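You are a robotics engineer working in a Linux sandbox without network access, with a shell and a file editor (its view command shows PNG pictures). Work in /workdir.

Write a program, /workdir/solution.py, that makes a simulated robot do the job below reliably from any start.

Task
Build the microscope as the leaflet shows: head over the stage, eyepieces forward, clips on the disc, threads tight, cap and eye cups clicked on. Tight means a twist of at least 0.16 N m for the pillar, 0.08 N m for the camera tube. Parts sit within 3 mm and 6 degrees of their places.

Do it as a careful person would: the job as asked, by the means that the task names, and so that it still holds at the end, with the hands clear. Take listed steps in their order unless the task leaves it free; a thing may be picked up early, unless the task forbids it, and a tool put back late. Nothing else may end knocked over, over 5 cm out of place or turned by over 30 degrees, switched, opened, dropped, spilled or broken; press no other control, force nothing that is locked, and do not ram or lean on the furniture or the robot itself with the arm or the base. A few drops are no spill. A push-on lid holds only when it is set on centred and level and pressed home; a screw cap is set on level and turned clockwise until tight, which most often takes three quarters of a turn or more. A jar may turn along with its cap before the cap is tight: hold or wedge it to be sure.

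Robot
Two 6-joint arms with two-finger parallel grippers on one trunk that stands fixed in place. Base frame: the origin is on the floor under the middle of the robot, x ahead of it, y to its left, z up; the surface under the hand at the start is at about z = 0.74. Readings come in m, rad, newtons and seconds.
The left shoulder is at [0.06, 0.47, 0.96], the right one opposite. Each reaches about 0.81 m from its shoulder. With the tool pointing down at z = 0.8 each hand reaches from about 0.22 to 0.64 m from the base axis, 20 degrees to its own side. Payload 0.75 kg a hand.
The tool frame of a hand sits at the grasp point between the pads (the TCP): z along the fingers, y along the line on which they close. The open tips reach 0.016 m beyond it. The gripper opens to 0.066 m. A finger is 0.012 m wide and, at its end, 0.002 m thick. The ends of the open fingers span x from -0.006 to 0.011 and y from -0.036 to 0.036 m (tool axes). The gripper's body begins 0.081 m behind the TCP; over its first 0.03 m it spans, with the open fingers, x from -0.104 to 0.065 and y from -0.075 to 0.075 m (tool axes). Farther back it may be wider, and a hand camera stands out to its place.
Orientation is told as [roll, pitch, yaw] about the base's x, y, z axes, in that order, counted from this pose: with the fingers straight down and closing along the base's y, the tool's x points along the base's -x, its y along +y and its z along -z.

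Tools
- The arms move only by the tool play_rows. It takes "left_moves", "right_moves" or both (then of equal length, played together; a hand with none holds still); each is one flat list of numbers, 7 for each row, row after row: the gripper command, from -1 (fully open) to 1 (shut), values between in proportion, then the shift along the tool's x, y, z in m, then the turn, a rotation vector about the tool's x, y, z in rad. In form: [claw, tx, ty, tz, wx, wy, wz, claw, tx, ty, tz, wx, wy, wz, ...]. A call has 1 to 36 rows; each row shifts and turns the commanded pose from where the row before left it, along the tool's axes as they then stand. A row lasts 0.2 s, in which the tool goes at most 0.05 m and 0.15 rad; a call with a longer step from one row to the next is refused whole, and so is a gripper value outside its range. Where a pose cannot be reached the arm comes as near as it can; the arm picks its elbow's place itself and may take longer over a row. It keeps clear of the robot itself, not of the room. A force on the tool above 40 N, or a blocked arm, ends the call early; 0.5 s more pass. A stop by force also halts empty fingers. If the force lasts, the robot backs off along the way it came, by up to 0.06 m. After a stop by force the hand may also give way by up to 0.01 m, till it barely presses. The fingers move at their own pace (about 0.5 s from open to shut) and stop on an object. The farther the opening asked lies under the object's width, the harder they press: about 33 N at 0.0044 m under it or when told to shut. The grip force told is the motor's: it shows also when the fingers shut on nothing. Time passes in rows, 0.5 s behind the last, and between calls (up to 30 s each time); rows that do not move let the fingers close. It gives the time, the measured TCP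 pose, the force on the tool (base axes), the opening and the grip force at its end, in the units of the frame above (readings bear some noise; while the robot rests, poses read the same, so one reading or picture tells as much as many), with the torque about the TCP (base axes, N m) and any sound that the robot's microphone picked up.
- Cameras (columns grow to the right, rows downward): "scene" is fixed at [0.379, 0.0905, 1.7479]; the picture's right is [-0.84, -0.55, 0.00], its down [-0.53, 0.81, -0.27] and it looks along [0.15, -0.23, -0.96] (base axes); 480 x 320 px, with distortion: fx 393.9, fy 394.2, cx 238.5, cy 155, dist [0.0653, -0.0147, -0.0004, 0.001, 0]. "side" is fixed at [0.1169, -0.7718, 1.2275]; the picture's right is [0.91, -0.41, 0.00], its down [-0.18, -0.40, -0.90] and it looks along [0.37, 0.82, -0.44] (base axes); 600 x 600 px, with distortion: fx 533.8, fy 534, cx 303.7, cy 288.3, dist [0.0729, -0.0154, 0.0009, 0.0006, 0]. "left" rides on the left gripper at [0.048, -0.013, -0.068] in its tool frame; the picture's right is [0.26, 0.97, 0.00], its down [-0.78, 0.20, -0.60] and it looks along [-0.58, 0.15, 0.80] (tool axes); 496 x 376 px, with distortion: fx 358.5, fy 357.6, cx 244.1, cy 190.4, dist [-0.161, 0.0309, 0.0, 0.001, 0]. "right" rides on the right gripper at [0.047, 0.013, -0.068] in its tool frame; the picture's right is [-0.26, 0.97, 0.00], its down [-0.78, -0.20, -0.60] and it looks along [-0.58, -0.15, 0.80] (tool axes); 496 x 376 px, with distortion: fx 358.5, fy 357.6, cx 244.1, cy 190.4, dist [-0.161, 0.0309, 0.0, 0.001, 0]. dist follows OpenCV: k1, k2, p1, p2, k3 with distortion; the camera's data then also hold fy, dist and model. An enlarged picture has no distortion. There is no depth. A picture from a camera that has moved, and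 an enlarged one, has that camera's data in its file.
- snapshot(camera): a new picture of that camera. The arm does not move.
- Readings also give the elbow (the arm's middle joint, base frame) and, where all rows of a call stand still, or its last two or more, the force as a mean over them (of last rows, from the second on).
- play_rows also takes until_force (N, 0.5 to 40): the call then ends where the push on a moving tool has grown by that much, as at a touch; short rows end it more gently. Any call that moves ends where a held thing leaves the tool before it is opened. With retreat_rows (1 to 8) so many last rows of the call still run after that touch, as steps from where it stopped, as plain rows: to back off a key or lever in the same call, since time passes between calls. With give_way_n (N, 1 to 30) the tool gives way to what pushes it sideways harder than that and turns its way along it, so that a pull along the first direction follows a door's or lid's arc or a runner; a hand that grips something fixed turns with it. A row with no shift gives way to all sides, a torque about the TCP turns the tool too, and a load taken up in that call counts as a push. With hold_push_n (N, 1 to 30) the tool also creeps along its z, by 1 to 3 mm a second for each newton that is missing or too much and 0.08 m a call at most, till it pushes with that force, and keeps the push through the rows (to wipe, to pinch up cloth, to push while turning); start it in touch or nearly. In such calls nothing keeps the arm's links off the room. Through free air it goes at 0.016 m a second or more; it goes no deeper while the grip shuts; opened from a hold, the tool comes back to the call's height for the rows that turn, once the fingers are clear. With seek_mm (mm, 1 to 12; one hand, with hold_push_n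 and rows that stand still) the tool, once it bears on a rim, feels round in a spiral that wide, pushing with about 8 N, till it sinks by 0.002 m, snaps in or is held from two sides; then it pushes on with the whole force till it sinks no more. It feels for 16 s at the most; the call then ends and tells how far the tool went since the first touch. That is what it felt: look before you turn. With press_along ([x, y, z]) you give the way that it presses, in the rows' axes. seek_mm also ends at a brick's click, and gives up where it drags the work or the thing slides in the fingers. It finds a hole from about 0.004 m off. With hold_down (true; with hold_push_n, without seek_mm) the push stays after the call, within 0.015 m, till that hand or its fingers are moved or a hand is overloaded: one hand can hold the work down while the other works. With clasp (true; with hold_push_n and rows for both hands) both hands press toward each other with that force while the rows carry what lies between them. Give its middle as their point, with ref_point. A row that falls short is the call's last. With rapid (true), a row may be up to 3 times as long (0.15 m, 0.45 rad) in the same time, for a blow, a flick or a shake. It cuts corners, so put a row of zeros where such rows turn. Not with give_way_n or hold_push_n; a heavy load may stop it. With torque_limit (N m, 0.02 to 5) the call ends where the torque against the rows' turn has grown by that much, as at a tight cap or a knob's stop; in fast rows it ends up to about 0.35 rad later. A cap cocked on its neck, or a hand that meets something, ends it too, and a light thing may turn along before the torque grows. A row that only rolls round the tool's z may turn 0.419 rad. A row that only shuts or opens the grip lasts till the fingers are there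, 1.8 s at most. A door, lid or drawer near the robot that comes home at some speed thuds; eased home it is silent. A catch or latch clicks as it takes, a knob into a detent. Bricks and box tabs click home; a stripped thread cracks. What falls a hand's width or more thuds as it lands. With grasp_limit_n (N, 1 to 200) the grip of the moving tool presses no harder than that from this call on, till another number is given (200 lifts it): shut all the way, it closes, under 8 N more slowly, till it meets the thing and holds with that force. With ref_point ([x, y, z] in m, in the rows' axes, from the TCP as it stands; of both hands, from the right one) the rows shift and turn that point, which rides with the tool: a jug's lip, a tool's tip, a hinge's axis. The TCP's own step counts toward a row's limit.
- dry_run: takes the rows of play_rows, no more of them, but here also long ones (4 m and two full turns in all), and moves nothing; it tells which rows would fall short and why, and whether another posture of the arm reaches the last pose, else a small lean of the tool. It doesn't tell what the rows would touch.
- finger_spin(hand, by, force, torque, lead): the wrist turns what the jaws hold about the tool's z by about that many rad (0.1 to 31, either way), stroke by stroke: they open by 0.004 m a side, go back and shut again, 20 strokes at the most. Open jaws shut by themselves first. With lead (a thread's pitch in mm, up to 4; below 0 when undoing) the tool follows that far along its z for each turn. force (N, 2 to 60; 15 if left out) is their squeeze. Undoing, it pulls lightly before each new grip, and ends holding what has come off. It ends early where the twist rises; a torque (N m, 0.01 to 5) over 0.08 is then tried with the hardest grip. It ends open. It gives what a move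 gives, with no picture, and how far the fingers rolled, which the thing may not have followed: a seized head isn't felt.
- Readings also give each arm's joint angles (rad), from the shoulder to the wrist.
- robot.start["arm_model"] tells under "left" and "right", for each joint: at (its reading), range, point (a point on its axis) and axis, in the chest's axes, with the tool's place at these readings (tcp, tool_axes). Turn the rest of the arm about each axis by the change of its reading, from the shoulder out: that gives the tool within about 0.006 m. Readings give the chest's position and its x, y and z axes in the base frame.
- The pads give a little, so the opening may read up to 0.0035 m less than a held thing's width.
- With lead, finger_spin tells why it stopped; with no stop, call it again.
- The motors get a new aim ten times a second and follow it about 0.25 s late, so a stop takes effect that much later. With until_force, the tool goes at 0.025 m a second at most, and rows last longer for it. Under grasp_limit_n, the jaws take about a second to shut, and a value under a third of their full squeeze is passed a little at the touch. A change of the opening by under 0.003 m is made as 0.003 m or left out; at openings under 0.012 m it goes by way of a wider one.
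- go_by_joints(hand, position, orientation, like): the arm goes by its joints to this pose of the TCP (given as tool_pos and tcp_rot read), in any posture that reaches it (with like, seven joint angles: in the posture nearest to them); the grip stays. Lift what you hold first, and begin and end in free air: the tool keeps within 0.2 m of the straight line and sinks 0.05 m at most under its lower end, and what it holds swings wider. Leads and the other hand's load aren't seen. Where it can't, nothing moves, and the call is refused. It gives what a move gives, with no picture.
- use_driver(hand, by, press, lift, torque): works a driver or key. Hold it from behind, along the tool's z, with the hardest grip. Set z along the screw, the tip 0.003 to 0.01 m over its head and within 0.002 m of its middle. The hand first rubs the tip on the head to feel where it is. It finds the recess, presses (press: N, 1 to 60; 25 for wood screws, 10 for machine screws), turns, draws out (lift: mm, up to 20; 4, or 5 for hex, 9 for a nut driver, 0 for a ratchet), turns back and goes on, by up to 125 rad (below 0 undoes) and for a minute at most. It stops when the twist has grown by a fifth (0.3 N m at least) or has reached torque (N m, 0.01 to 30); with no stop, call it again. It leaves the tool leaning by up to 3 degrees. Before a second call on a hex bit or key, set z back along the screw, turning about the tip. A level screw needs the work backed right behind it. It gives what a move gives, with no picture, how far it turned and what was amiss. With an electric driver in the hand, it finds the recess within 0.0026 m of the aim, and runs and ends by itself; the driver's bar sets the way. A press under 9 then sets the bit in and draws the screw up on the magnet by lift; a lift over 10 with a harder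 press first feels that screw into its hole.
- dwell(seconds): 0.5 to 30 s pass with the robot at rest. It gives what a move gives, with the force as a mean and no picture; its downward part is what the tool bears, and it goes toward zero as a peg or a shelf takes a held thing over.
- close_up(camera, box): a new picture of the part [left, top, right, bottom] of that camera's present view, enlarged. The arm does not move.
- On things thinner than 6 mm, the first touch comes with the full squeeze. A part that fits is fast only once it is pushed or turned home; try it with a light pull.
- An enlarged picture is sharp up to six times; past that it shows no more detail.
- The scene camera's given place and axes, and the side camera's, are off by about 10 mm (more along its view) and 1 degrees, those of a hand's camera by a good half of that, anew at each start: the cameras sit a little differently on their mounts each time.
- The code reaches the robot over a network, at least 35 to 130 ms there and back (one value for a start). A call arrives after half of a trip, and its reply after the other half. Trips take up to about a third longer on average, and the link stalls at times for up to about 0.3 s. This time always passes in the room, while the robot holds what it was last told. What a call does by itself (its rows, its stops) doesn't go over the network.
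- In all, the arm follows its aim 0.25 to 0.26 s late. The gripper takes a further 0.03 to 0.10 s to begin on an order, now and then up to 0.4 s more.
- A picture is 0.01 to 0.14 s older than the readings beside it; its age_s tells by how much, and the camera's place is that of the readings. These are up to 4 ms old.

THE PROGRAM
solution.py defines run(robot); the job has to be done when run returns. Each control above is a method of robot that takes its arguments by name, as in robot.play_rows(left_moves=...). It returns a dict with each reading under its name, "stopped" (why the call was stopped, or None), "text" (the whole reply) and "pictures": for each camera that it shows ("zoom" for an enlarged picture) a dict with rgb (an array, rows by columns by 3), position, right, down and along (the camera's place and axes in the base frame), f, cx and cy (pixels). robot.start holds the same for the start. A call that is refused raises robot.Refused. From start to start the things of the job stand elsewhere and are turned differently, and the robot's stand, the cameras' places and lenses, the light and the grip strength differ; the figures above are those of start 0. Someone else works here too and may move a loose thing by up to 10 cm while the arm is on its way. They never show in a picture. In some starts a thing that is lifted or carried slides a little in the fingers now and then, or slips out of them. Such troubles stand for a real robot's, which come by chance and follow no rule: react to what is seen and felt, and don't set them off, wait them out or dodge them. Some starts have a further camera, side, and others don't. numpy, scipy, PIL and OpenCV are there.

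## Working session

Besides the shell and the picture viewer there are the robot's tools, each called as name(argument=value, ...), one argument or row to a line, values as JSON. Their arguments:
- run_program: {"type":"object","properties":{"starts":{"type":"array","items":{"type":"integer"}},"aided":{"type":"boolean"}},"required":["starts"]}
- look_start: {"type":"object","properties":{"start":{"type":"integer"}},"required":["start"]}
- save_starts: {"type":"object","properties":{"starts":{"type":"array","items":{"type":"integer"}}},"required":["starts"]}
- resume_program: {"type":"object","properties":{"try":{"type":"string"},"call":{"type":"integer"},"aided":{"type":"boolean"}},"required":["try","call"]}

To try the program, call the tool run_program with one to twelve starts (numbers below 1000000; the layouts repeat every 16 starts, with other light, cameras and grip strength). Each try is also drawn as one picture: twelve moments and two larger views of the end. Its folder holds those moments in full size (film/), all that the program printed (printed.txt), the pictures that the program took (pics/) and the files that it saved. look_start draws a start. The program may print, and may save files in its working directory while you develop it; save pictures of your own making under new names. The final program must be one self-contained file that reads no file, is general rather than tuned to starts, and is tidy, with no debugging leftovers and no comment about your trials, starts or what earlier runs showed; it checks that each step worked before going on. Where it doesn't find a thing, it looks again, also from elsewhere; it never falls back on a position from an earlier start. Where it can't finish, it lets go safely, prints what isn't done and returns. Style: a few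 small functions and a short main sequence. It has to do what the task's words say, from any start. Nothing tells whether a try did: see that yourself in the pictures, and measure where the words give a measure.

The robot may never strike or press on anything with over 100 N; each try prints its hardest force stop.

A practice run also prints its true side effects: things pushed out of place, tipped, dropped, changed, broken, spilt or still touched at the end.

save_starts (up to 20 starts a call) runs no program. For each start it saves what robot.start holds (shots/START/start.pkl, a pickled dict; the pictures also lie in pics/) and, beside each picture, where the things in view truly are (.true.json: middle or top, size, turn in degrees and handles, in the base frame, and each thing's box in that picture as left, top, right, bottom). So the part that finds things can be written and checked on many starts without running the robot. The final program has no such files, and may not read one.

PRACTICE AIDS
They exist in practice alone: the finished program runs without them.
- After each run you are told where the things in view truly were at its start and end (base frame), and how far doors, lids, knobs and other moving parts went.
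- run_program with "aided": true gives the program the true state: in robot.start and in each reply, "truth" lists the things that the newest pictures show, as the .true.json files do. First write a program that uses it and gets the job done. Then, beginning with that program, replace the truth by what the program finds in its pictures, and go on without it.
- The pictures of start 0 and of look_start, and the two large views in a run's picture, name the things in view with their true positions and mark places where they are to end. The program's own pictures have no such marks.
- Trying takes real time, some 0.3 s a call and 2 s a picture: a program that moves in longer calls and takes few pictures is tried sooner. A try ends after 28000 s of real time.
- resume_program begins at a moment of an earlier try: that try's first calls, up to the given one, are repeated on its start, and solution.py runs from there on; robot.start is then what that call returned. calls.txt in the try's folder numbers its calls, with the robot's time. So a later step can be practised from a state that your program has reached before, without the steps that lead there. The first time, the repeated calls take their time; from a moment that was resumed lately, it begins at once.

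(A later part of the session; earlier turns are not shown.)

run_program(
  starts=[4],
  aided=true,
)

```text
start 4: the program ran to its end; ended at 4 s after 13 calls; force stops 0; side effects: none; picture: runs/002_start4/film.png
truly, at the start (base frame, m): microscope base middle [0.507, -0.052, 0.759], turned -94.0 degrees; stage disc middle [0.266, 0.066, 0.744], turned -88.0 degrees; stage clip middle [0.339, 0.054, 0.759], turned 174.0 degrees; stage clip middle [0.335, 0.008, 0.759], turned 174.0 degrees; stop collar middle [0.266, -0.06, 0.747], turned -91.0 degrees; focus arm middle [0.532, -0.208, 0.766], turned -76.0 degrees; microscope head middle [0.523, 0.112, 0.8], turned -93.0 degrees; eyepiece middle [0.345, -0.051, 0.765], turned -96.0 degrees; eyepiece middle [0.339, -0.111, 0.765], turned -96.0 degrees; microscope camera middle [0.656, -0.223, 0.767], turned -93.0 degrees; pillar middle [0.661, 0.095, 0.837], turned -53.0 degrees; pillar cap middle [0.359, -0.184, 0.748], turned -83.0 degrees; eye cup middle [0.239, -0.165, 0.748], turned -67.0 degrees; eye cup middle [0.253, -0.246, 0.748], turned -98.0 degrees; camera tube middle [0.367, -0.259, 0.762], turned -97.0 degrees; eyepiece rest middle [0.347, -0.031, 0.748], turned -96.0 degrees
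truly, at the end (base frame, m): microscope base middle [0.507, -0.052, 0.759], turned -94.0 degrees; stage disc middle [0.266, 0.066, 0.744], turned -88.0 degrees; stage clip middle [0.339, 0.054, 0.759], turned 174.0 degrees; stage clip middle [0.335, 0.008, 0.759], turned 174.0 degrees; stop collar middle [0.266, -0.06, 0.747], turned -91.0 degrees; focus arm middle [0.532, -0.208, 0.766], turned -76.0 degrees; microscope head middle [0.523, 0.112, 0.8], turned -93.0 degrees; eyepiece middle [0.345, -0.051, 0.765], turned -96.0 degrees; eyepiece middle [0.339, -0.111, 0.765], turned -96.0 degrees; microscope camera middle [0.656, -0.223, 0.767], turned -93.0 degrees; pillar middle [0.661, 0.095, 0.837], turned -53.0 degrees; pillar cap middle [0.359, -0.184, 0.748], turned -83.0 degrees; eye cup middle [0.239, -0.165, 0.748], turned -67.0 degrees; eye cup middle [0.253, -0.246, 0.748], turned -98.0 degrees; camera tube middle [0.367, -0.259, 0.762], turned -97.0 degrees; camera rest middle [0.656, -0.223, 0.75], turned -93.0 degrees
: [-0.014, -0.724, 0.104]
right_ft_force: [-3.3, -4.5, -1.5]
right_torque: [-0.01, 0.06, -0.06]
right_finger_gap: 0.066
right_gripper_force: 0.0
right_joint angles: [0.756, 0.478, 0.0, 1.223, -0.548, 0.913, 0.878]
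right_elbow: [0.199, -0.3389, 1.199]
chest position: [-0.0001, -0.0001, 0.9601]
chest axes: [[1.0, 0.0, 0.0], [0.0, 1.0, 0.0], [0.0, 0.0, 1.0]]
taken
{'position': array([ 0.4664, -0.1183,  1.0294]), 'right': array([0.0972, 0.9823, 0.1601]), 'down': array([ 0.2032, -0.1772,  0.963 ]), 'along': array([ 0.9743, -0.0611, -0.2168]), 'f': 619.4, 'cx': 487.3, 'cy': 379.3, 'age_s': 0.03, 'rgb': (375, 496, 3)}
{'position': array([ 0.4664, -0.1183,  1.0294]), 'right': array([0.0972, 0.9823, 0.1601]), 'down': array([ 0.203 , -0.1772,  0.9631]), 'along': array([ 0.9743, -0.061 , -0.2167]), 'f': 619.1, 'cx': -5.5, 'cy': 379.3, 'age_s': 0.03, 'rgb': (375, 496, 3)}
{'position': array([ 0.4664, -0.1183,  1.0294]), 'right': array([0.0971, 0.9823, 0.1602]), 'down': array([ 0.203 , -0.1772,  0.9631]), 'along': array([ 0.9744, -0.061 , -0.2166]), 'f': 622.6, 'cx': 487.9, 'cy': 4.4, 'age_s': 0.054, 'rgb': (375, 496, 3)}
{'position': array([ 0.4664, -0.1183,  1.0294]), 'right': array([0.0971, 0.9823, 0.1601]), 'down': array([ 0.2029, -0.1771,  0.9631]), 'along': array([ 0.9744, -0.061 , -0.2165]), 'f': 622.1, 'cx': -6.1, 'cy': 4.4, 'age_s': 0.044, 'rgb': (375, 496, 3)}
{'position': array([ 0.4665, -0.1182,  1.0291]), 'right': array([0.097 , 0.9824, 0.1598]), 'down': array([ 0.203 , -0.1768,  0.9631]), 'along': array([ 0.9744, -0.061 , -0.2166]), 'f': 691.0, 'cx': 240.2, 'cy': 192.4, 'age_s': 0.054, 'rgb': (375, 496, 3)}
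clock: 3.5
left_tool_pos: [0.2865, 0.0498, 1.083]
left_tcp_rot: [0.016, 0.004, 0.0]
left_ft_force: [0.9, -1.0, 1.4]
left_mean force: [0.61, -0.68, 0.56]
left_torque: [0.0, 0.04, 0.02]
left_finger_gap: 0.066
left_gripper_force: 0.0
left_joint angles: [1.079, 0.487, 0.0, 0.796, -0.003, 1.874, 1.077]
left_elbow: [0.1513, 0.3002, 1.1972]
right_tool_pos: [0.5479, -0.1232, 1.0098]
right_tcp_rot: [-0.014, -0.726, 0.105]
right_ft_force: [-3.8, -3.1, -0.8]
right_mean force: [-3.68, -3.7, -0.9]
right_torque: [-0.04, 0.04, -0.04]
right_finger_gap: 0.066
right_gripper_force: 0.0
right_joint angles: [0.756, 0.482, 0.0, 1.22, -0.55, 0.911, 0.878]
right_elbow: [0.1991, -0.3389, 1.198]
right joints allow a turn about the tool's z of: [2.094, -3.84]
chest position: [-0.0001, -0.0001, 0.9601]
chest axes: [[1.0, 0.0, 0.0], [0.0, 1.0, 0.0], [0.0, 0.0, 1.0]]
dict_keys([])
```

```bash
cd /workdir/runs/002_start4; ls -R . | head -70; cat calls.txt; head -c 2500 printed.txt; python3 -c "
import cv2,numpy as np
ims=[cv2.imread(f'y{i}.png') for i in range(4)]
cv2.imwrite('/workdir/pics/a.png',np.vstack([np.hstack(ims[:2]),np.hstack(ims[2:])]))"
```

```text
.:
calls.txt
film
film.png
pics
printed.txt
r0.png
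solution.py
y0.png
y1.png
y2.png
y3.png
y4.png
z0.png
z1.png
z2.png
z3.png
z4.png

./film:
00_0s.png
01_0s.png
02_0s.png
03_0s.png
04_0s.png
05_0s.png
06_4s.png
07_4s.png
08_4s.png
09_4s.png
10_4s.png
11_4s.png

./pics:
000_left.json
000_left.png
000_right.json
000_right.png
000_scene.json
000_scene.png
000_side.json
000_side.png
001_zoom.json
001_zoom.png
002_zoom.json
002_zoom.png
003_zoom.json
003_zoom.png
004_zoom.json
004_zoom.png
005_zoom.json
005_zoom.png
007_right.json
007_right.png
008_zoom.json
008_zoom.png
009_zoom.json
009_zoom.png
010_zoom.json
010_zoom.png
011_zoom.json
011_zoom.png
012_zoom.json
012_zoom.png
1 0.1 s close_up
2 0.2 s close_up
3 0.3 s close_up
4 0.4 s close_up
5 0.5 s close_up
6 1.9 s go_by_joints
7 2.0 s snapshot
8 2.1 s close_up
9 2.2 s close_up
10 2.3 s close_up
11 2.4 s close_up
12 2.5 s close_up
13 3.5 s play_rows
['Refused', 'start']
[{'name': 'microscope base', 'centre': [0.507, -0.052, 0.759], 'size': [0.15, 0.21, 0.039], 'yaw': -94.0, 'tilt': 0, 'foot_top_z': [0.74, 0.779]}, {'name': 'stage disc', 'centre': [0.266, 0.066, 0.744], 'size': [0.056, 0.056, 0.009], 'yaw': -88.0, 'tilt': 0, 'foot_top_z': [0.74, 0.749]}, {'name': 'stage clip', 'centre': [0.339, 0.054, 0.759], 'size': [0.044, 0.013, 0.022], 'yaw': 174.0, 'tilt': 0, 'foot_top_z': [0.748, 0.77]}, {'name': 'stage clip', 'centre': [0.335, 0.008, 0.759], 'size': [0.044, 0.013, 0.022], 'yaw': 174.0, 'tilt': 0, 'foot_top_z': [0.748, 0.77]}, {'name': 'stop collar', 'centre': [0.266, -0.06, 0.747], 'size': [0.038, 0.038, 0.014], 'yaw': -91.0, 'tilt': 0, 'foot_top_z': [0.74, 0.754]}, {'name': 'focus arm', 'centre': [0.532, -0.208, 0.766], 'size': [0.072, 0.152, 0.052], 'yaw': -76.0, 'tilt': 0, 'foot_top_z': [0.74, 0.792]}, {'name': 'microscope head', 'centre': [0.523, 0.112, 0.8], 'size':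 [0.096, 0.09, 0.119], 'yaw': -93.0, 'tilt': 0, 'foot_top_z': [0.74, 0.859]}, {'name': 'eyepiece', 'centre': [0.345, -0.051, 0.765], 'size': [0.03, 0.03, 0.043], 'yaw': -96.0, 'tilt': 0, 'foot_top_z': [0.744, 0.787]}, {'name': 'eyepiece', 'centre': [0.339, -0.111, 0.765], 'size': [0.03, 0.03, 0.043], 'yaw': -96.0, 'tilt': 0, 'foot_top_z': [0.744, 0.787]}, {'name': 'microscope camera', 'centre': [0.656, -0.223, 0.767], 'size': [0.04, 0.04, 0.05], 'yaw': -93.0, 'tilt': 0, 'foot_top_z': [0.742, 0.792]}, {'name': 'pillar', 'centre': [0.661, 0.095, 0.837], 'size': [0.028, 0.028, 0.178], 'yaw': -53.0, 'tilt': 0, 'foot_top_z': [0.748, 0.926]}, {'name': 'pillar cap', 'centre': [0.359, -0.184, 0.748], 'size': [0.026, 0.026, 0.016], 'yaw': -83.0, 'tilt': 0, 'foot_top_z': [0.74, 0.756]}, {'name': 'eye cup', 'centre': [0.239, -0.165, 0.748], 'size': [0.036, 0.036, 0.017], 'yaw': -67.0, 'tilt': 0, 'foot_top_z': [0.74, 0.757]}, {'name': 'eye cup', 'centre': [0.253, -0.246, 0.748], 'size': [0.036, 0.036, 0.017], 'yaw': -98.0, 'tilt': 0, 'foot_top_z': [0.74, 0.757]}, {'name': 'camera tube', 'centre': [0.367, -0.259, 0.762], 'size': [0.03, 0.03, 0.044], 'yaw': -97.0, 'tilt': 0, 'foot_top_z': [0.74, 0.784]}, {'name': 'eyepiece rest', 'centre': [0.347, -0.031, 0.748], 'size': [0.208, 0.048, 0.016], 'yaw': -96.0, 'tilt': 0, 'foot_top_z': [0.74, 0.756]}]
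{'position': array([ 0.0928, -0.7714,  1.1765]), 'right': array([ 0.8593, -0.5114,  0.    ]), 'down': array([-0.2109, -0.3543, -0.911 ]), 'along': array([ 0.4659,  0.7829, -0.4123]), 'f': 3521.7, 'cx
```

View /workdir/pics/a.png

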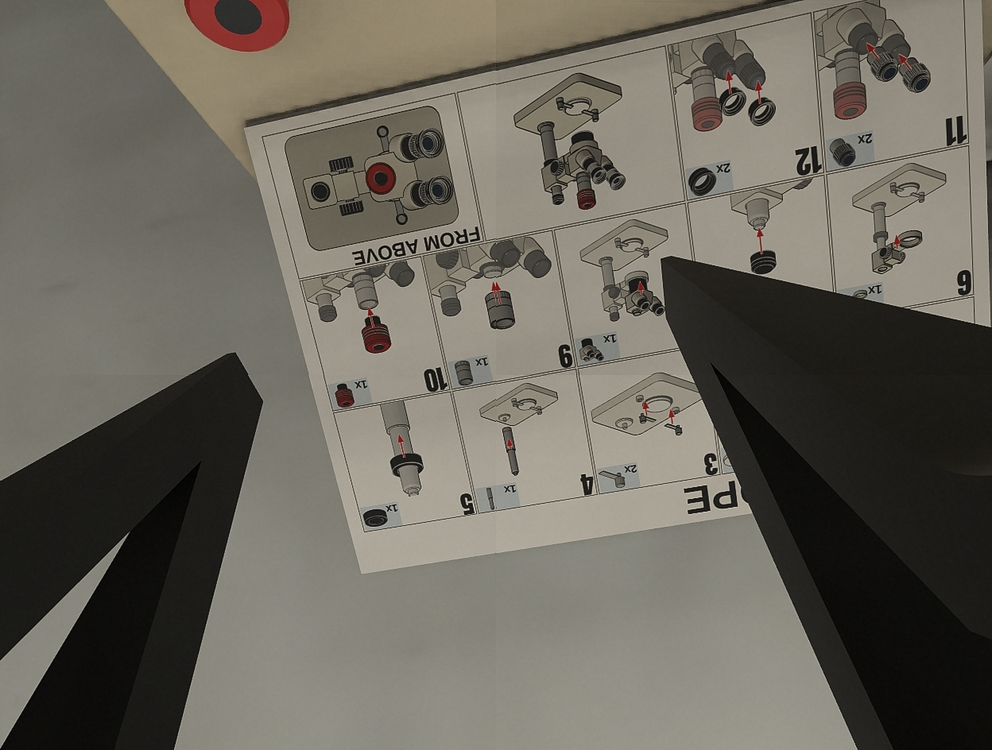

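View /workdir/runs/002_start4/z4.png

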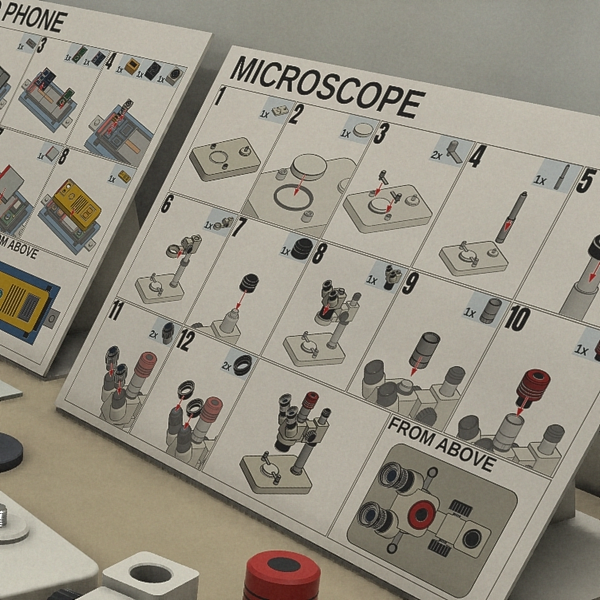

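```bash
cd /workdir; cat > solution.py <<'E'
import numpy as np, cv2, pickle
from scipy.spatial.transform import Rotation as Rot
def save(p,name):
    cv2.imwrite(name+'.png',p['rgb'][:,:,::-1])
def proj(p,X):
    d=np.array(X)-p['position']
    x,y,z=d@p['right'],d@p['down'],d@p['along']
    x/=z;y/=z; r2=x*x+y*y; k=p.get('dist',np.zeros(5)); s=1+k[0]*r2+k[1]*r2*r2
    return np.array([p['cx']+p['f']*x*s,p['cy']+p['f']*y*s]),z
def run(robot):
    r=robot.start
    T=r['truth']; side=r['pictures']['side']
    for i,t in enumerate(T):
        uv,z=proj(side,t['centre']); h=max(40,0.62*max(t['size'])*side['f']/z)
        b=[int(v) for v in (uv[0]-h,uv[1]-h,uv[0]+h,uv[1]+h)]
        try:
            zz=robot.close_up(camera='side',box=b); save(zz['pictures']['zoom'],'s_%02d_%s'%(i,t['name'].replace(' ','_')))
        except robot.Refused as e: print(e)
    r=robot.go_by_joints(hand='right',position=[0.60,-0.04,0.93],orientation=[0,-0.9,-0.15])
    r=robot.play_rows(right_moves=[1,0,0,0,0,0,0]*5)
    r=robot.snapshot(camera='right'); save(r['pictures']['right'],'r0')
    r=robot.go_by_joints(hand='right',position=[0.52,-0.04,1.10],orientation=[0,-0.9,-0.15])
    r=robot.play_rows(right_moves=[1,0,0,0,0,0,0]*5)
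    r=robot.snapshot(camera='right'); save(r['pictures']['right'],'r1')
    for j in range(3):
      for i in range(4):
        z=robot.close_up(camera='right',box=[60+i*90,j*68,150+i*90,68+j*68])
        save(z['pictures']['zoom'],f'y{j}{i}')
E
```

```text
(no output)
```

run_program(
  starts=[4],
  aided=true,
)

```text
start 4: the program ran to its end; ended at 10 s after 34 calls; force stops 0; side effects: none; picture: runs/003_start4/film.png
truly, at the start (base frame, m): microscope base middle [0.507, -0.052, 0.759], turned -94.0 degrees; stage disc middle [0.266, 0.066, 0.744], turned -88.0 degrees; stage clip middle [0.339, 0.054, 0.759], turned 174.0 degrees; stage clip middle [0.335, 0.008, 0.759], turned 174.0 degrees; stop collar middle [0.266, -0.06, 0.747], turned -91.0 degrees; focus arm middle [0.532, -0.208, 0.766], turned -76.0 degrees; microscope head middle [0.523, 0.112, 0.8], turned -93.0 degrees; eyepiece middle [0.345, -0.051, 0.765], turned -96.0 degrees; eyepiece middle [0.339, -0.111, 0.765], turned -96.0 degrees; microscope camera middle [0.656, -0.223, 0.767], turned -93.0 degrees; pillar middle [0.661, 0.095, 0.837], turned -53.0 degrees; pillar cap middle [0.359, -0.184, 0.748], turned -83.0 degrees; eye cup middle [0.239, -0.165, 0.748], turned -67.0 degrees; eye cup middle [0.253, -0.246, 0.748], turned -98.0 degrees; camera tube middle [0.367, -0.259, 0.762], turned -97.0 degrees; eyepiece rest middle [0.347, -0.031, 0.748], turned -96.0 degrees
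truly, at the end (base frame, m): microscope base middle [0.507, -0.052, 0.759], turned -94.0 degrees; stage disc middle [0.266, 0.066, 0.744], turned -88.0 degrees; stage clip middle [0.339, 0.054, 0.759], turned 174.0 degrees; stage clip middle [0.335, 0.008, 0.759], turned 174.0 degrees; stop collar middle [0.266, -0.06, 0.747], turned -91.0 degrees; focus arm middle [0.532, -0.208, 0.766], turned -76.0 degrees; microscope head middle [0.523, 0.112, 0.8], turned -93.0 degrees; eyepiece middle [0.345, -0.051, 0.765], turned -96.0 degrees; eyepiece middle [0.339, -0.111, 0.765], turned -96.0 degrees; microscope camera middle [0.656, -0.223, 0.767], turned -93.0 degrees; pillar middle [0.661, 0.095, 0.837], turned -53.0 degrees; pillar cap middle [0.359, -0.184, 0.748], turned -83.0 degrees; eye cup middle [0.239, -0.165, 0.748], turned -67.0 degrees; eye cup middle [0.253, -0.246, 0.748], turned -98.0 degrees; camera tube middle [0.367, -0.259, 0.762], turned -97.0 degrees; eyepiece rest middle [0.347, -0.031, 0.748], turned -96.0 degrees
```

```bash
cd /workdir; cat > dev/mont.py <<'E'
import sys,cv2,numpy as np,glob,os
# usage: mont.py out cols width [r] files...
out=sys.argv[1]; cols=int(sys.argv[2]); w=int(sys.argv[3]); fs=sys.argv[4:]
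rot=False; gam=1.0
while fs[0] in('r','g'):
    if fs[0]=='r': rot=True
    if fs[0]=='g': gam=0.55
    fs=fs[1:]
ims=[]
for f in fs:
    im=cv2.imread(f)
    if rot: im=im[::-1,::-1].copy()
    if gam!=1: im=(255*(im/255.)**gam).astype(np.uint8)
    im=cv2.resize(im,(w,int(w*im.shape[0]/im.shape[1])),interpolation=cv2.INTER_AREA if w<im.shape[1] else cv2.INTER_CUBIC)
    cv2.putText(im,os.path.basename(f)[:-4],(3,12),0,0.42,(0,255,255),1)
    ims.append(im)
h=max(i.shape[0] for i in ims)
ims=[np.pad(i,((0,h-i.shape[0]),(0,0),(0,0))) for i in ims]
while len(ims)%cols: ims.append(np.zeros_like(ims[0]))
cv2.imwrite('/workdir/pics/'+out+'.png',np.vstack([np.hstack(ims[i:i+cols]) for i in range(0,len(ims),cols)]))
E
cd runs/003_start4; python3 ../../dev/mont.py a 4 440 r y23.png y22.png y21.png y20.png y13.png y12.png y11.png y10.png y03.png y02.png y01.png y00.png; python3 ../../dev/mont.py b 4 440 g s_0[0124-9]*.png s_1[0124]*.png
```

```text
(no output)
```

View /workdir/pics/a.png

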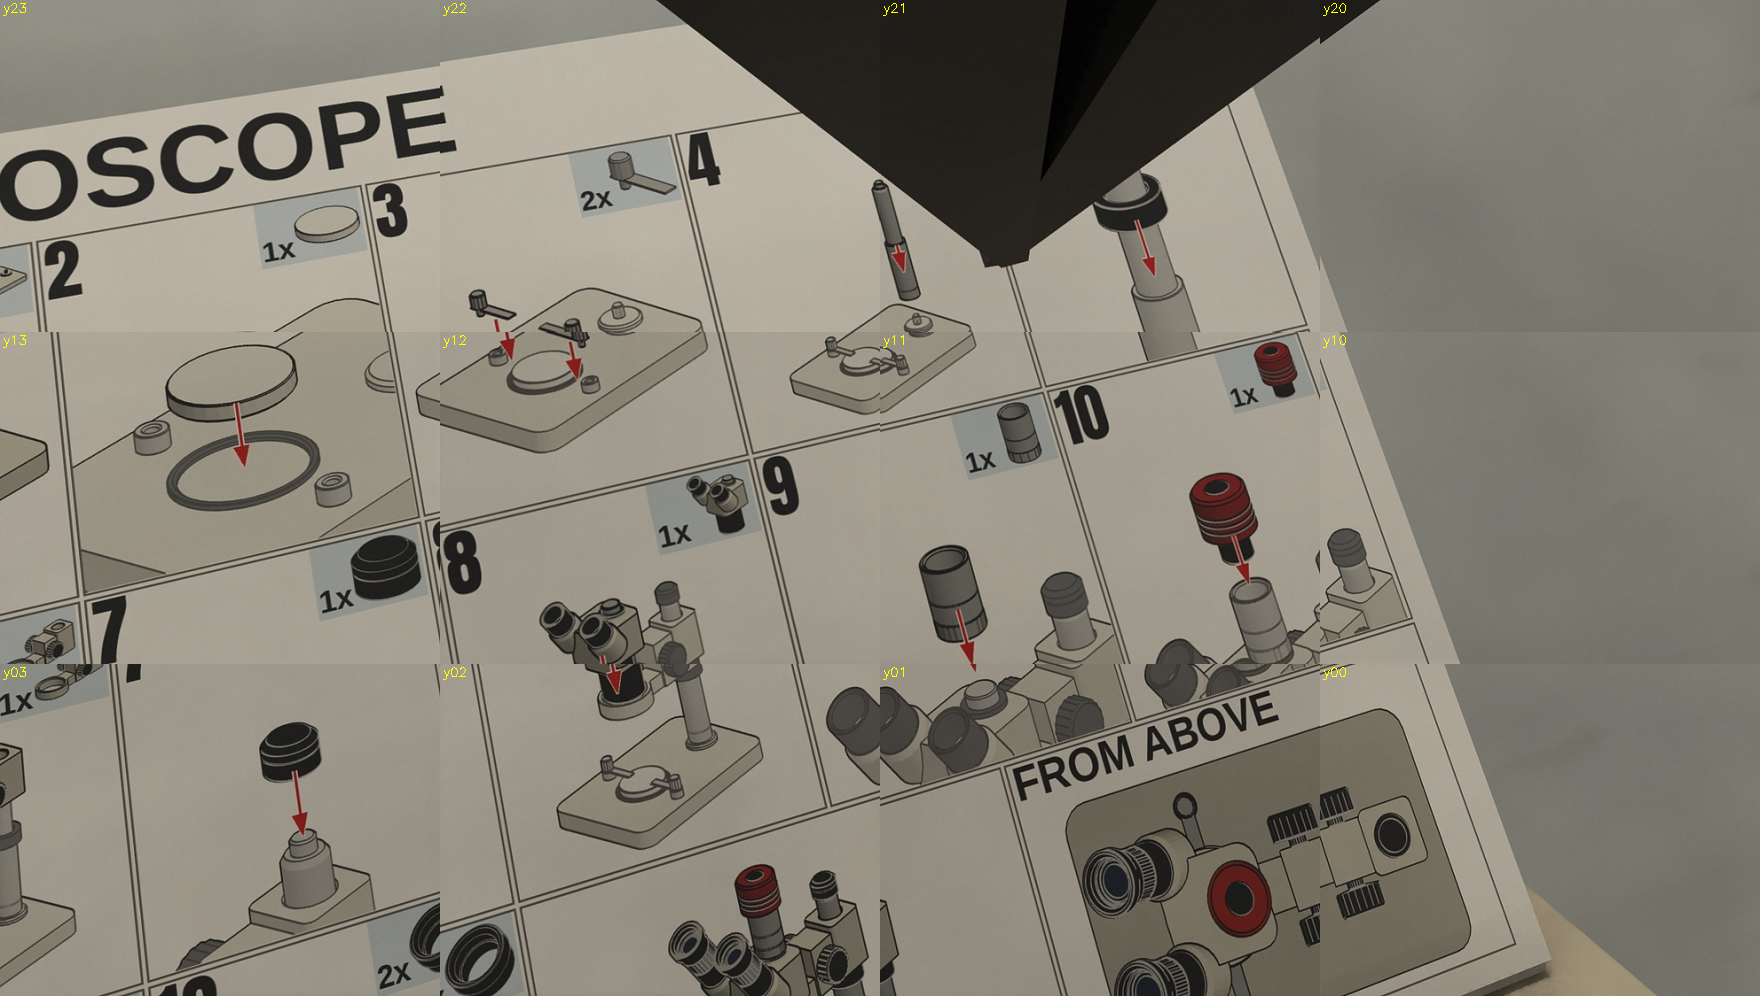

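View /workdir/pics/b.png

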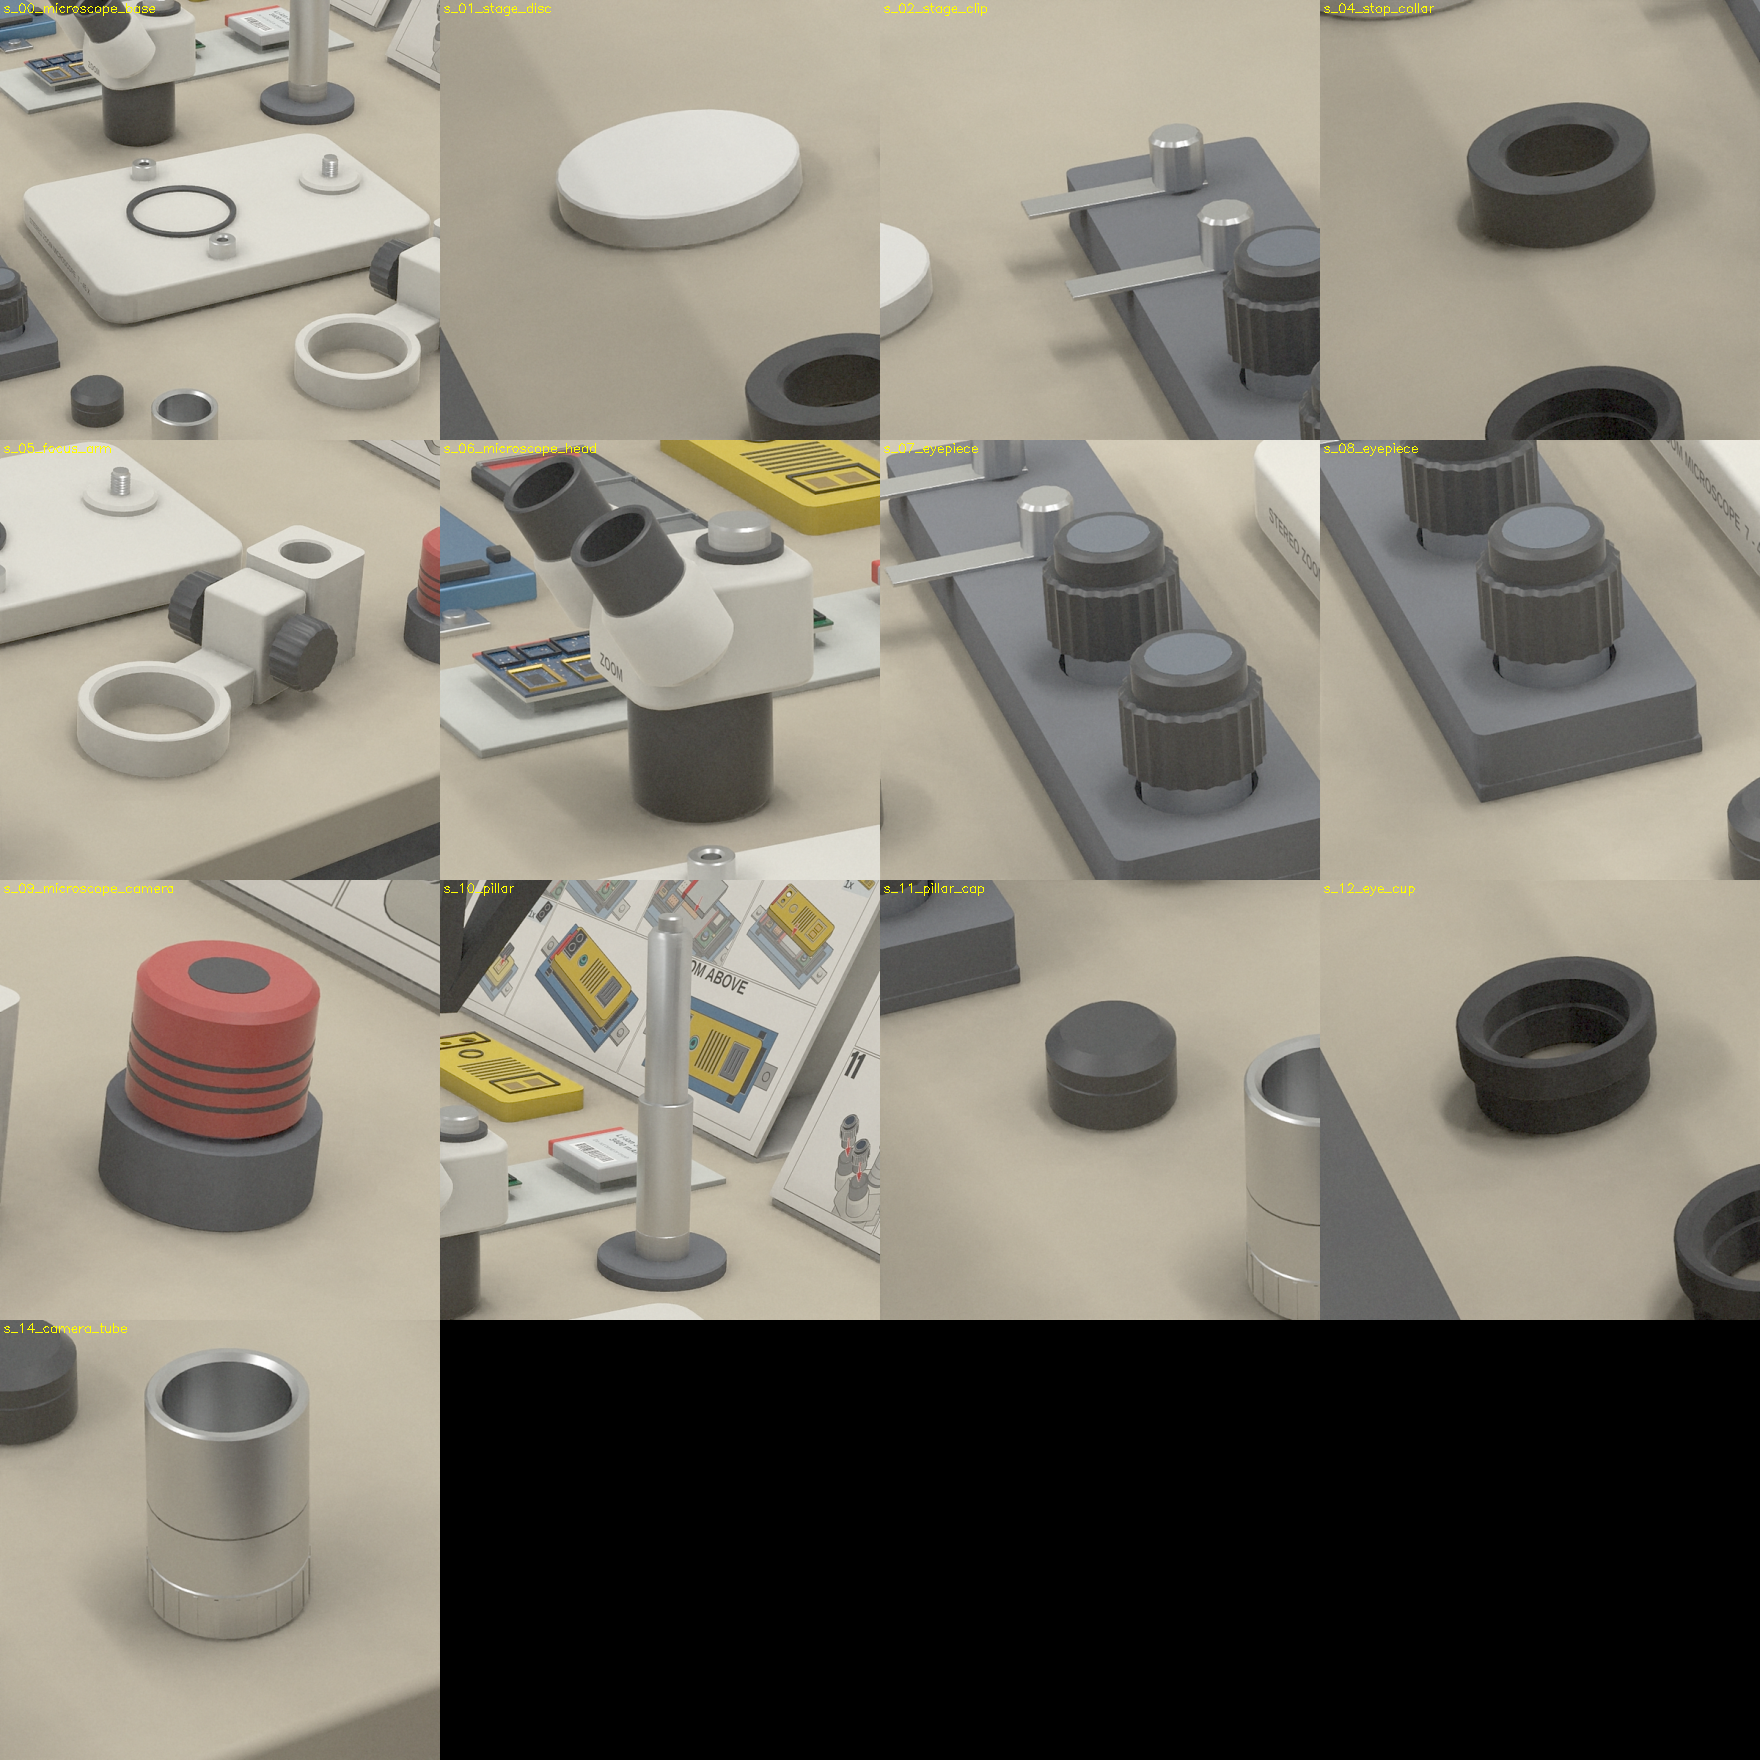

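```bash
cd /workdir; cat > dev/truth.py <<'E'
import json,glob,numpy as np
def truth(i):
    th={}
    for f in glob.glob(f'/workdir/shots/{i%16}/pics/*.true.json'):
        for t in json.load(open(f))['things']:
            th[(t['name'],tuple(t['centre']))]=t
    return [th[k] for k in sorted(th)]
E
python3 - <<'E'
import sys; sys.path.insert(0,'dev')
from truth import *
import pickle
from collections import defaultdict
D=defaultdict(list)
for i in range(16):
    T=truth(i)
    for t in T: D[t['name']].append(t['centre']+[t['yaw']%360-360]+t['size'])
    g=lambda n:[t for t in T if t['name']==n][0]
    s=pickle.load(open(f'shots/{i}/start.pkl','rb'))
    b=g('microscope base'); a=np.radians(b['yaw']+90)
    stud=np.array(b['centre'][:2])+0.07*np.array([np.cos(a),np.sin(a)])
    dl=lambda p:np.hypot(p[0]-.06,p[1]-.47); dr=lambda p:np.hypot(p[0]-.06,p[1]+.47)
    print(i,'base',b['centre'],b['yaw'],'stud L%.2f R%.2f'%(dl(stud),dr(stud)),'pillar L%.2f'%dl(g('pillar')['centre']),'head L%.2f'%dl(g('microscope head')['centre']),g('microscope head')['yaw'],'cam R%.2f'%dr(g('microscope camera')['centre']),'arm R%.2f'%dr(g('focus arm')['centre']), 'scene',s['pictures']['scene']['position'].round(2),s['pictures']['scene']['f'], s['pictures']['left']['f'],s['pictures']['right']['f'])
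for k,v in D.items():
    v=np.array(v); print(k,len(v),v.min(0),v.max(0)[:4], np.ptp(v,axis=0)[4:])
E
```

```text
0 base [0.542, -0.057, 0.759] -98.0 stud L0.77 R0.68 pillar L0.77 head L0.63 -93.0 cam R0.70 arm R0.56 scene [0.38 0.09 1.75] 393.9 358.5 358.5
1 base [0.524, -0.073, 0.759] -98.0 stud L0.77 R0.66 pillar L0.68 head L0.59 -120.0 cam R0.69 arm R0.55 scene [ 0.01 -0.14  2.01] 436.2 358.5 358.5
2 base [0.555, 0.049, 0.759] -87.0 stud L0.70 R0.77 pillar L0.75 head L0.60 -77.0 cam R0.70 arm R0.57 scene [0.36 0.14 1.74] 271.6 358.5 358.5
3 base [0.508, -0.062, 0.759] -101.0 stud L0.75 R0.65 pillar L0.77 head L0.60 -91.0 cam R0.70 arm R0.54 scene [0.24 0.24 2.07] 436.2 358.5 358.5
4 base [0.507, -0.052, 0.759] -94.0 stud L0.74 R0.66 pillar L0.71 head L0.59 -93.0 cam R0.65 arm R0.54 scene [ 0.08 -0.01  2.05] 436.2 358.5 358.5
5 base [0.553, -0.079, 0.759] -89.0 stud L0.79 R0.69 pillar L0.73 head L0.56 -72.0 cam R0.67 arm R0.56 scene [ 0.17 -0.11  1.71] 314.5 358.5 358.5
6 base [0.537, -0.032, 0.759] -93.0 stud L0.74 R0.70 pillar L0.74 head L0.62 -90.0 cam R0.65 arm R0.54 scene [ 0.38 -0.17  1.76] 409.0 358.5 358.5
7 base [0.486, -0.08, 0.759] -91.0 stud L0.74 R0.63 pillar L0.76 head L0.63 -84.0 cam R0.70 arm R0.53 scene [0.17 0.04 1.71] 302.7 358.5 358.5
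8 base [0.551, -0.048, 0.759] -82.0 stud L0.76 R0.71 pillar L0.73 head L0.60 -86.0 cam R0.65 arm R0.53 scene [0.14 0.02 1.71] 328.8 358.5 358.5
9 base [0.543, -0.036, 0.759] -85.0 stud L0.75 R0.71 pillar L0.77 head L0.63 -91.0 cam R0.69 arm R0.51 scene [ 0.29 -0.07  1.74] 287.5 358.5 358.5
10 base [0.557, -0.052, 0.759] -76.0 stud L0.76 R0.71 pillar L0.73 head L0.63 -90.0 cam R0.67 arm R0.54 scene [ 0.27 -0.23  1.7 ] 376.1 358.5 358.5
11 base [0.544, -0.055, 0.759] -71.0 stud L0.74 R0.70 pillar L0.73 head L0.62 -90.0 cam R0.68 arm R0.51 scene [ 0.33 -0.16  1.75] 301.9 358.5 358.5
12 base [0.496, -0.088, 0.759] -90.0 stud L0.75 R0.63 pillar L0.71 head L0.56 -97.0 cam R0.67 arm R0.53 scene [0.32 0.07 1.74] 304.5 358.5 358.5
13 base [0.514, -0.059, 0.759] -91.0 stud L0.75 R0.67 pillar L0.68 head L0.57 -92.0 cam R0.69 arm R0.53 scene [ 0.16 -0.04  1.71] 309.0 358.5 358.5
14 base [0.51, -0.066, 0.759] -84.0 stud L0.74 R0.66 pillar L0.71 head L0.62 -95.0 cam R0.68 arm R0.56 scene [0.3  0.06 1.74] 301.3 358.5 358.5
15 base [0.527, -0.084, 0.759] -89.0 stud L0.77 R0.66 pillar L0.77 head L0.64 -115.0 cam R0.70 arm R0.51 scene [ 0.27 -0.16  1.74] 335.7 358.5 358.5
camera tube 16 [ 3.21e-01 -2.66e-01  7.62e-01 -1.24e+02  3.00e-02  3.00e-02  4.40e-02] [ 4.32e-01 -2.80e-02  7.62e-01 -7.30e+01] [0. 0. 0.]
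eye cup 32 [ 2.28e-01 -2.61e-01  7.48e-01 -1.27e+02  3.60e-02  3.60e-02  1.70e-02] [  0.38   -0.091   0.748 -62.   ] [0. 0. 0.]
eyepiece 32 [ 3.34e-01 -1.70e-01  7.65e-01 -1.06e+02  3.00e-02  3.00e-02  4.30e-02] [  0.39    0.113   0.765 -81.   ] [0. 0. 0.]
eyepiece rest 16 [ 3.39e-01 -9.10e-02  7.48e-01 -1.06e+02  2.08e-01  4.80e-02  1.60e-02] [  0.378   0.132   0.748 -81.   ] [0. 0. 0.]
focus arm 16 [ 5.10e-01 -2.48e-01  7.66e-01 -1.03e+02  7.20e-02  1.52e-01  5.20e-02] [  0.562  -0.115   0.766 -75.   ] [0. 0. 0.]
microscope base 16 [ 4.86e-01 -8.80e-02  7.59e-01 -1.01e+02  1.50e-01  2.10e-01  3.90e-02] [ 5.57e-01  4.90e-02  7.59e-01 -7.10e+01] [0. 0. 0.]
microscope camera 16 [ 6.54e-01 -2.57e-01  7.67e-01 -1.13e+02  4.00e-02  4.00e-02  5.00e-02] [  0.72   -0.112   0.767 -55.   ] [0. 0. 0.]
microscope head 16 [ 4.59e-01  6.40e-02  8.00e-01 -1.20e+02  9.60e-02  9.00e-02  1.19e-01] [  0.603   0.208   0.8   -72.   ] [0. 0. 0.]
pillar 16 [ 6.31e-01  1.20e-02  8.37e-01 -1.20e+02  2.80e-02  2.80e-02  1.78e-01] [  0.74    0.156   0.837 -53.   ] [0. 0. 0.]
pillar cap 16 [ 2.25e-01 -1.84e-01  7.48e-01 -1.06e+02  2.60e-02  2.60e-02  1.60e-02] [ 3.72e-01  1.30e-02  7.48e-01 -6.20e+01] [0. 0. 0.]
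stage clip 32 [ 3.24e-01 -5.10e-02  7.59e-01 -1.96e+02  4.40e-02  1.30e-02  2.20e-02] [   0.38     0.217    0.759 -171.   ] [0. 0. 0.]
stage disc 16 [ 2.39e-01  2.90e-02  7.44e-01 -1.21e+02  5.60e-02  5.60e-02  9.00e-03] [  0.356   0.183   0.744 -61.   ] [0. 0. 0.]
stop collar 16 [ 2.33e-01 -1.57e-01  7.47e-01 -1.09e+02  3.80e-02  3.80e-02  1.40e-02] [ 3.76e-01  5.40e-02  7.47e-01 -6.90e+01] [0. 0. 0.]
```

look_start(
  start=20,
)

```text
clock: 0.0
left_tool_pos: [0.2784, 0.0812, 1.0804]
left_tcp_rot: [0.012, 0.005, -0.002]
left_ft_force: [-0.5, -0.6, 0.6]
left_torque: [-0.04, 0.05, 0.02]
left_finger_gap: 0.0659
left_gripper_force: 0.0
left_joint angles: [1.059, 0.332, 0.0, 1.051, 0.0, 1.773, 1.056]
left_elbow: [0.136, 0.3361, 1.2241]
right_tool_pos: [0.3631, -0.2072, 1.0558]
right_tcp_rot: [-0.009, 0.007, 0.0]
right_ft_force: [-0.4, -0.4, 0.8]
right_torque: [-0.02, 0.0, 0.0]
right_finger_gap: 0.0659
right_gripper_force: 0.0
right_joint angles: [0.714, 0.15, 0.0, 1.395, -0.002, 1.609, 0.712]
right_elbow: [0.138, -0.402, 1.2481]
chest position: [0.0002, -0.0, 0.9599]
chest axes: [[1.0, -0.0002, 0.0], [0.0002, 1.0, 0.0], [0.0, 0.0, 1.0]]
pictures: runs/004_start20/pics/000_scene.png, runs/004_start20/pics/000_right.png, runs/004_start20/pics/000_left.png, runs/004_start20/pics/000_side.png
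```

```bash
cd /workdir
cat > solution.py <<'E'
import numpy as np, cv2, pickle
from scipy.spatial.transform import Rotation as Rot
R0=np.diag([-1.,1,-1])
np.set_printoptions(precision=2,suppress=True,linewidth=200)
def pose(r,h):
    return np.array(r[h+'_tool_pos']), Rot.from_euler('xyz',r[h+'_tcp_rot']).as_matrix()@R0
def run(robot):
    h='right'
    P=np.array([0.45,-0.1,0.9])
    r=robot.go_by_joints(hand=h,position=list(P),orientation=[0,0,0])
    def show(tag,r):
        p,R=pose(r,h)
        print(tag,'t%.1f'%r['clock'],(p-P)*1000,np.degrees(r[h+'_tcp_rot']),r[h+'_ft_force'],r[h+'_torque'],np.degrees(r[h+'_joint angles']))
    show('go',r)
    for i in range(3):
        r=robot.play_rows(right_moves=[-1,0,0,0,0,0,0]); show('zero',r)
    r=robot.dwell(seconds=5); show('dwell',r)
    for ax in range(3):
        for s,n in((1,8),(-1,14),(1,6)):
            for i in range(n):
                d=[0,0,0]; d[ax]=s*0.002
                r=robot.play_rows(right_moves=[-1]+d+[0,0,0]); show(f'ax{ax} {s}',r)
E
```

```text
(no output)
```

run_program(
  starts=[4],
)

```text
start 4: the program ran to its end; ended at 75 s after 89 calls; force stops 0; side effects: none; picture: runs/005_start4/film.png
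truly, at the start (base frame, m): microscope base middle [0.507, -0.052, 0.759], turned -94.0 degrees; stage disc middle [0.266, 0.066, 0.744], turned -88.0 degrees; stage clip middle [0.339, 0.054, 0.759], turned 174.0 degrees; stage clip middle [0.335, 0.008, 0.759], turned 174.0 degrees; stop collar middle [0.266, -0.06, 0.747], turned -91.0 degrees; focus arm middle [0.532, -0.208, 0.766], turned -76.0 degrees; microscope head middle [0.523, 0.112, 0.8], turned -93.0 degrees; eyepiece middle [0.345, -0.051, 0.765], turned -96.0 degrees; eyepiece middle [0.339, -0.111, 0.765], turned -96.0 degrees; microscope camera middle [0.656, -0.223, 0.767], turned -93.0 degrees; pillar middle [0.661, 0.095, 0.837], turned -53.0 degrees; pillar cap middle [0.359, -0.184, 0.748], turned -83.0 degrees; eye cup middle [0.239, -0.165, 0.748], turned -67.0 degrees; eye cup middle [0.253, -0.246, 0.748], turned -98.0 degrees; camera tube middle [0.367, -0.259, 0.762], turned -97.0 degrees; eyepiece rest middle [0.347, -0.031, 0.748], turned -96.0 degrees
truly, at the end (base frame, m): microscope base middle [0.507, -0.052, 0.759], turned -94.0 degrees; stage disc middle [0.266, 0.066, 0.744], turned -88.0 degrees; stage clip middle [0.339, 0.054, 0.759], turned 174.0 degrees; stage clip middle [0.335, 0.008, 0.759], turned 174.0 degrees; stop collar middle [0.266, -0.06, 0.747], turned -91.0 degrees; focus arm middle [0.532, -0.208, 0.766], turned -76.0 degrees; microscope head middle [0.523, 0.112, 0.8], turned -93.0 degrees; eyepiece middle [0.345, -0.051, 0.765], turned -96.0 degrees; eyepiece middle [0.339, -0.111, 0.765], turned -96.0 degrees; microscope camera middle [0.656, -0.223, 0.767], turned -93.0 degrees; pillar middle [0.661, 0.095, 0.837], turned -53.0 degrees; pillar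 cap middle [0.359, -0.184, 0.748], turned -83.0 degrees; eye cup middle [0.239, -0.165, 0.748], turned -67.0 degrees; eye cup middle [0.253, -0.246, 0.748], turned -98.0 degrees; camera tube middle [0.367, -0.259, 0.762], turned -97.0 degrees; eyepiece rest middle [0.347, -0.031, 0.748], turned -96.0 degrees
29  0.  ] [-3.6, -2.9, -0.7] [0.06, -0.05, 0.02] [43.49 42.    0.   59.87 -0.11 78.78 43.37]
ax2 -1 t61.7 [ -0.7  -1.5 -18.3] [-0.63  0.4   0.  ] [-1.8, -1.5, -1.0] [0.08, -0.1, -0.01] [43.49 42.    0.   59.87 -0.11 78.9  43.37]
ax2 -1 t62.5 [ -1.3  -2.2 -18.4] [-0.69  0.63  0.  ] [-1.1, -0.9, 1.1] [0.05, -0.05, 0.0] [43.49 42.    0.   59.87 -0.11 79.13 43.37]
ax2 -1 t63.2 [ -2.4  -3.  -18.1] [-0.97  0.92  0.  ] [-3.7, -3.8, -1.0] [0.04, -0.04, 0.04] [43.49 42.    0.   59.87 -0.11 79.53 43.37]
ax2 -1 t64.0 [ -2.7  -3.1 -17.2] [-1.09  0.97  0.  ] [-4.1, -3.4, -1.8] [0.07, -0.07, -0.06] [43.49 42.    0.   59.7  -0.11 79.81 43.37]
ax2 -1 t64.8 [ -2.3  -2.9 -15.5] [-1.09  0.97  0.  ] [-4.2, -2.5, -0.8] [0.07, -0.04, 0.02] [43.49 42.    0.   59.3  -0.11 80.21 43.37]
ax2 -1 t65.6 [ -2.4  -3.  -15.3] [-1.2   0.97  0.  ] [-0.9, -0.9, -0.6] [0.07, -0.03, 0.02] [43.49 42.    0.   59.3  -0.11 80.27 43.37]
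ax2 -1 t66.3 [ -3.1  -3.5 -14. ] [-1.32  1.2   0.  ] [-3.5, -3.6, -1.7] [0.07, -0.06, 0.03] [43.49 42.    0.   59.07 -0.11 80.67 43.37]
ax2 -1 t67.1 [ -3.1  -3.4 -12.3] [-1.38  1.2   0.  ] [-2.5, -3.3, -1.2] [0.03, -0.06, 0.01] [43.49 42.    0.   58.79 -0.11 81.07 43.37]
ax2 -1 t67.9 [ -3.   -3.4 -11.2] [-1.38  1.26  0.  ] [-3.0, -4.1, -2.4] [0.06, -0.03, -0.03] [43.49 42.    0.   58.61 -0.11 81.42 43.37]
ax2 -1 t68.7 [-3.  -3.5 -9.7] [-1.38  1.26  0.  ] [-1.9, -4.0, -2.6] [0.02, -0.05, 0.0] [43.49 41.88  0.   58.33 -0.11 81.7  43.37]
ax2 -1 t69.5 [-3.  -3.3 -8. ] [-1.49  1.32  0.  ] [-3.1, -3.5, -0.6] [0.08, -0.04, -0.04] [43.49 41.88  0.   57.98 -0.11 81.99 43.37]
ax2 -1 t70.2 [-3.  -3.1 -6.3] [-1.49  1.38  0.  ] [-2.5, -2.7, -2.3] [0.09, -0.04, -0.01] [43.49 41.88  0.   57.7  -0.11 82.51 43.37]
ax2 1 t71.0 [-2.6 -2.7 -6.1] [-1.38  1.32  0.  ] [0.9, 0.9, -0.5] [-0.03, 0.06, 0.01] [43.49 41.88  0.   57.58 -0.11 82.39 43.37]
ax2 1 t71.8 [-2.  -2.3 -6.3] [-1.32  1.09  0.  ] [2.5, 1.7, 1.0] [-0.07, 0.1, -0.04] [43.49 41.88  0.   57.7  -0.11 82.1  43.37]
ax2 1 t72.6 [-1.5 -1.8 -6.4] [-1.09  1.03  0.  ] [2.0, 1.1, 0.3] [-0.07, 0.07, -0.03] [43.49 41.88  0.   57.7  -0.11 81.88 43.37]
ax2 1 t73.4 [-1.1 -1.4 -6.4] [-0.97  0.92  0.  ] [0.5, 1.0, -0.1] [-0.04, 0.05, -0.01] [43.49 41.88  0.   57.7  -0.11 81.7  43.37]
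ax2 1 t74.2 [-0.8 -1.  -7.4] [-0.92  0.74  0.  ] [2.6, 2.2, 0.7] [-0.07, 0.07, -0.02] [43.49 41.88  0.   57.93 -0.11 81.42 43.37]
ax2 1 t74.9 [ -1.1  -1.4 -10.2] [-0.92  0.8   0.  ] [2.4, 2.6, 1.1] [-0.07, 0.05, -0.01] [43.49 42.    0.   58.38 -0.11 80.9  43.37]
```

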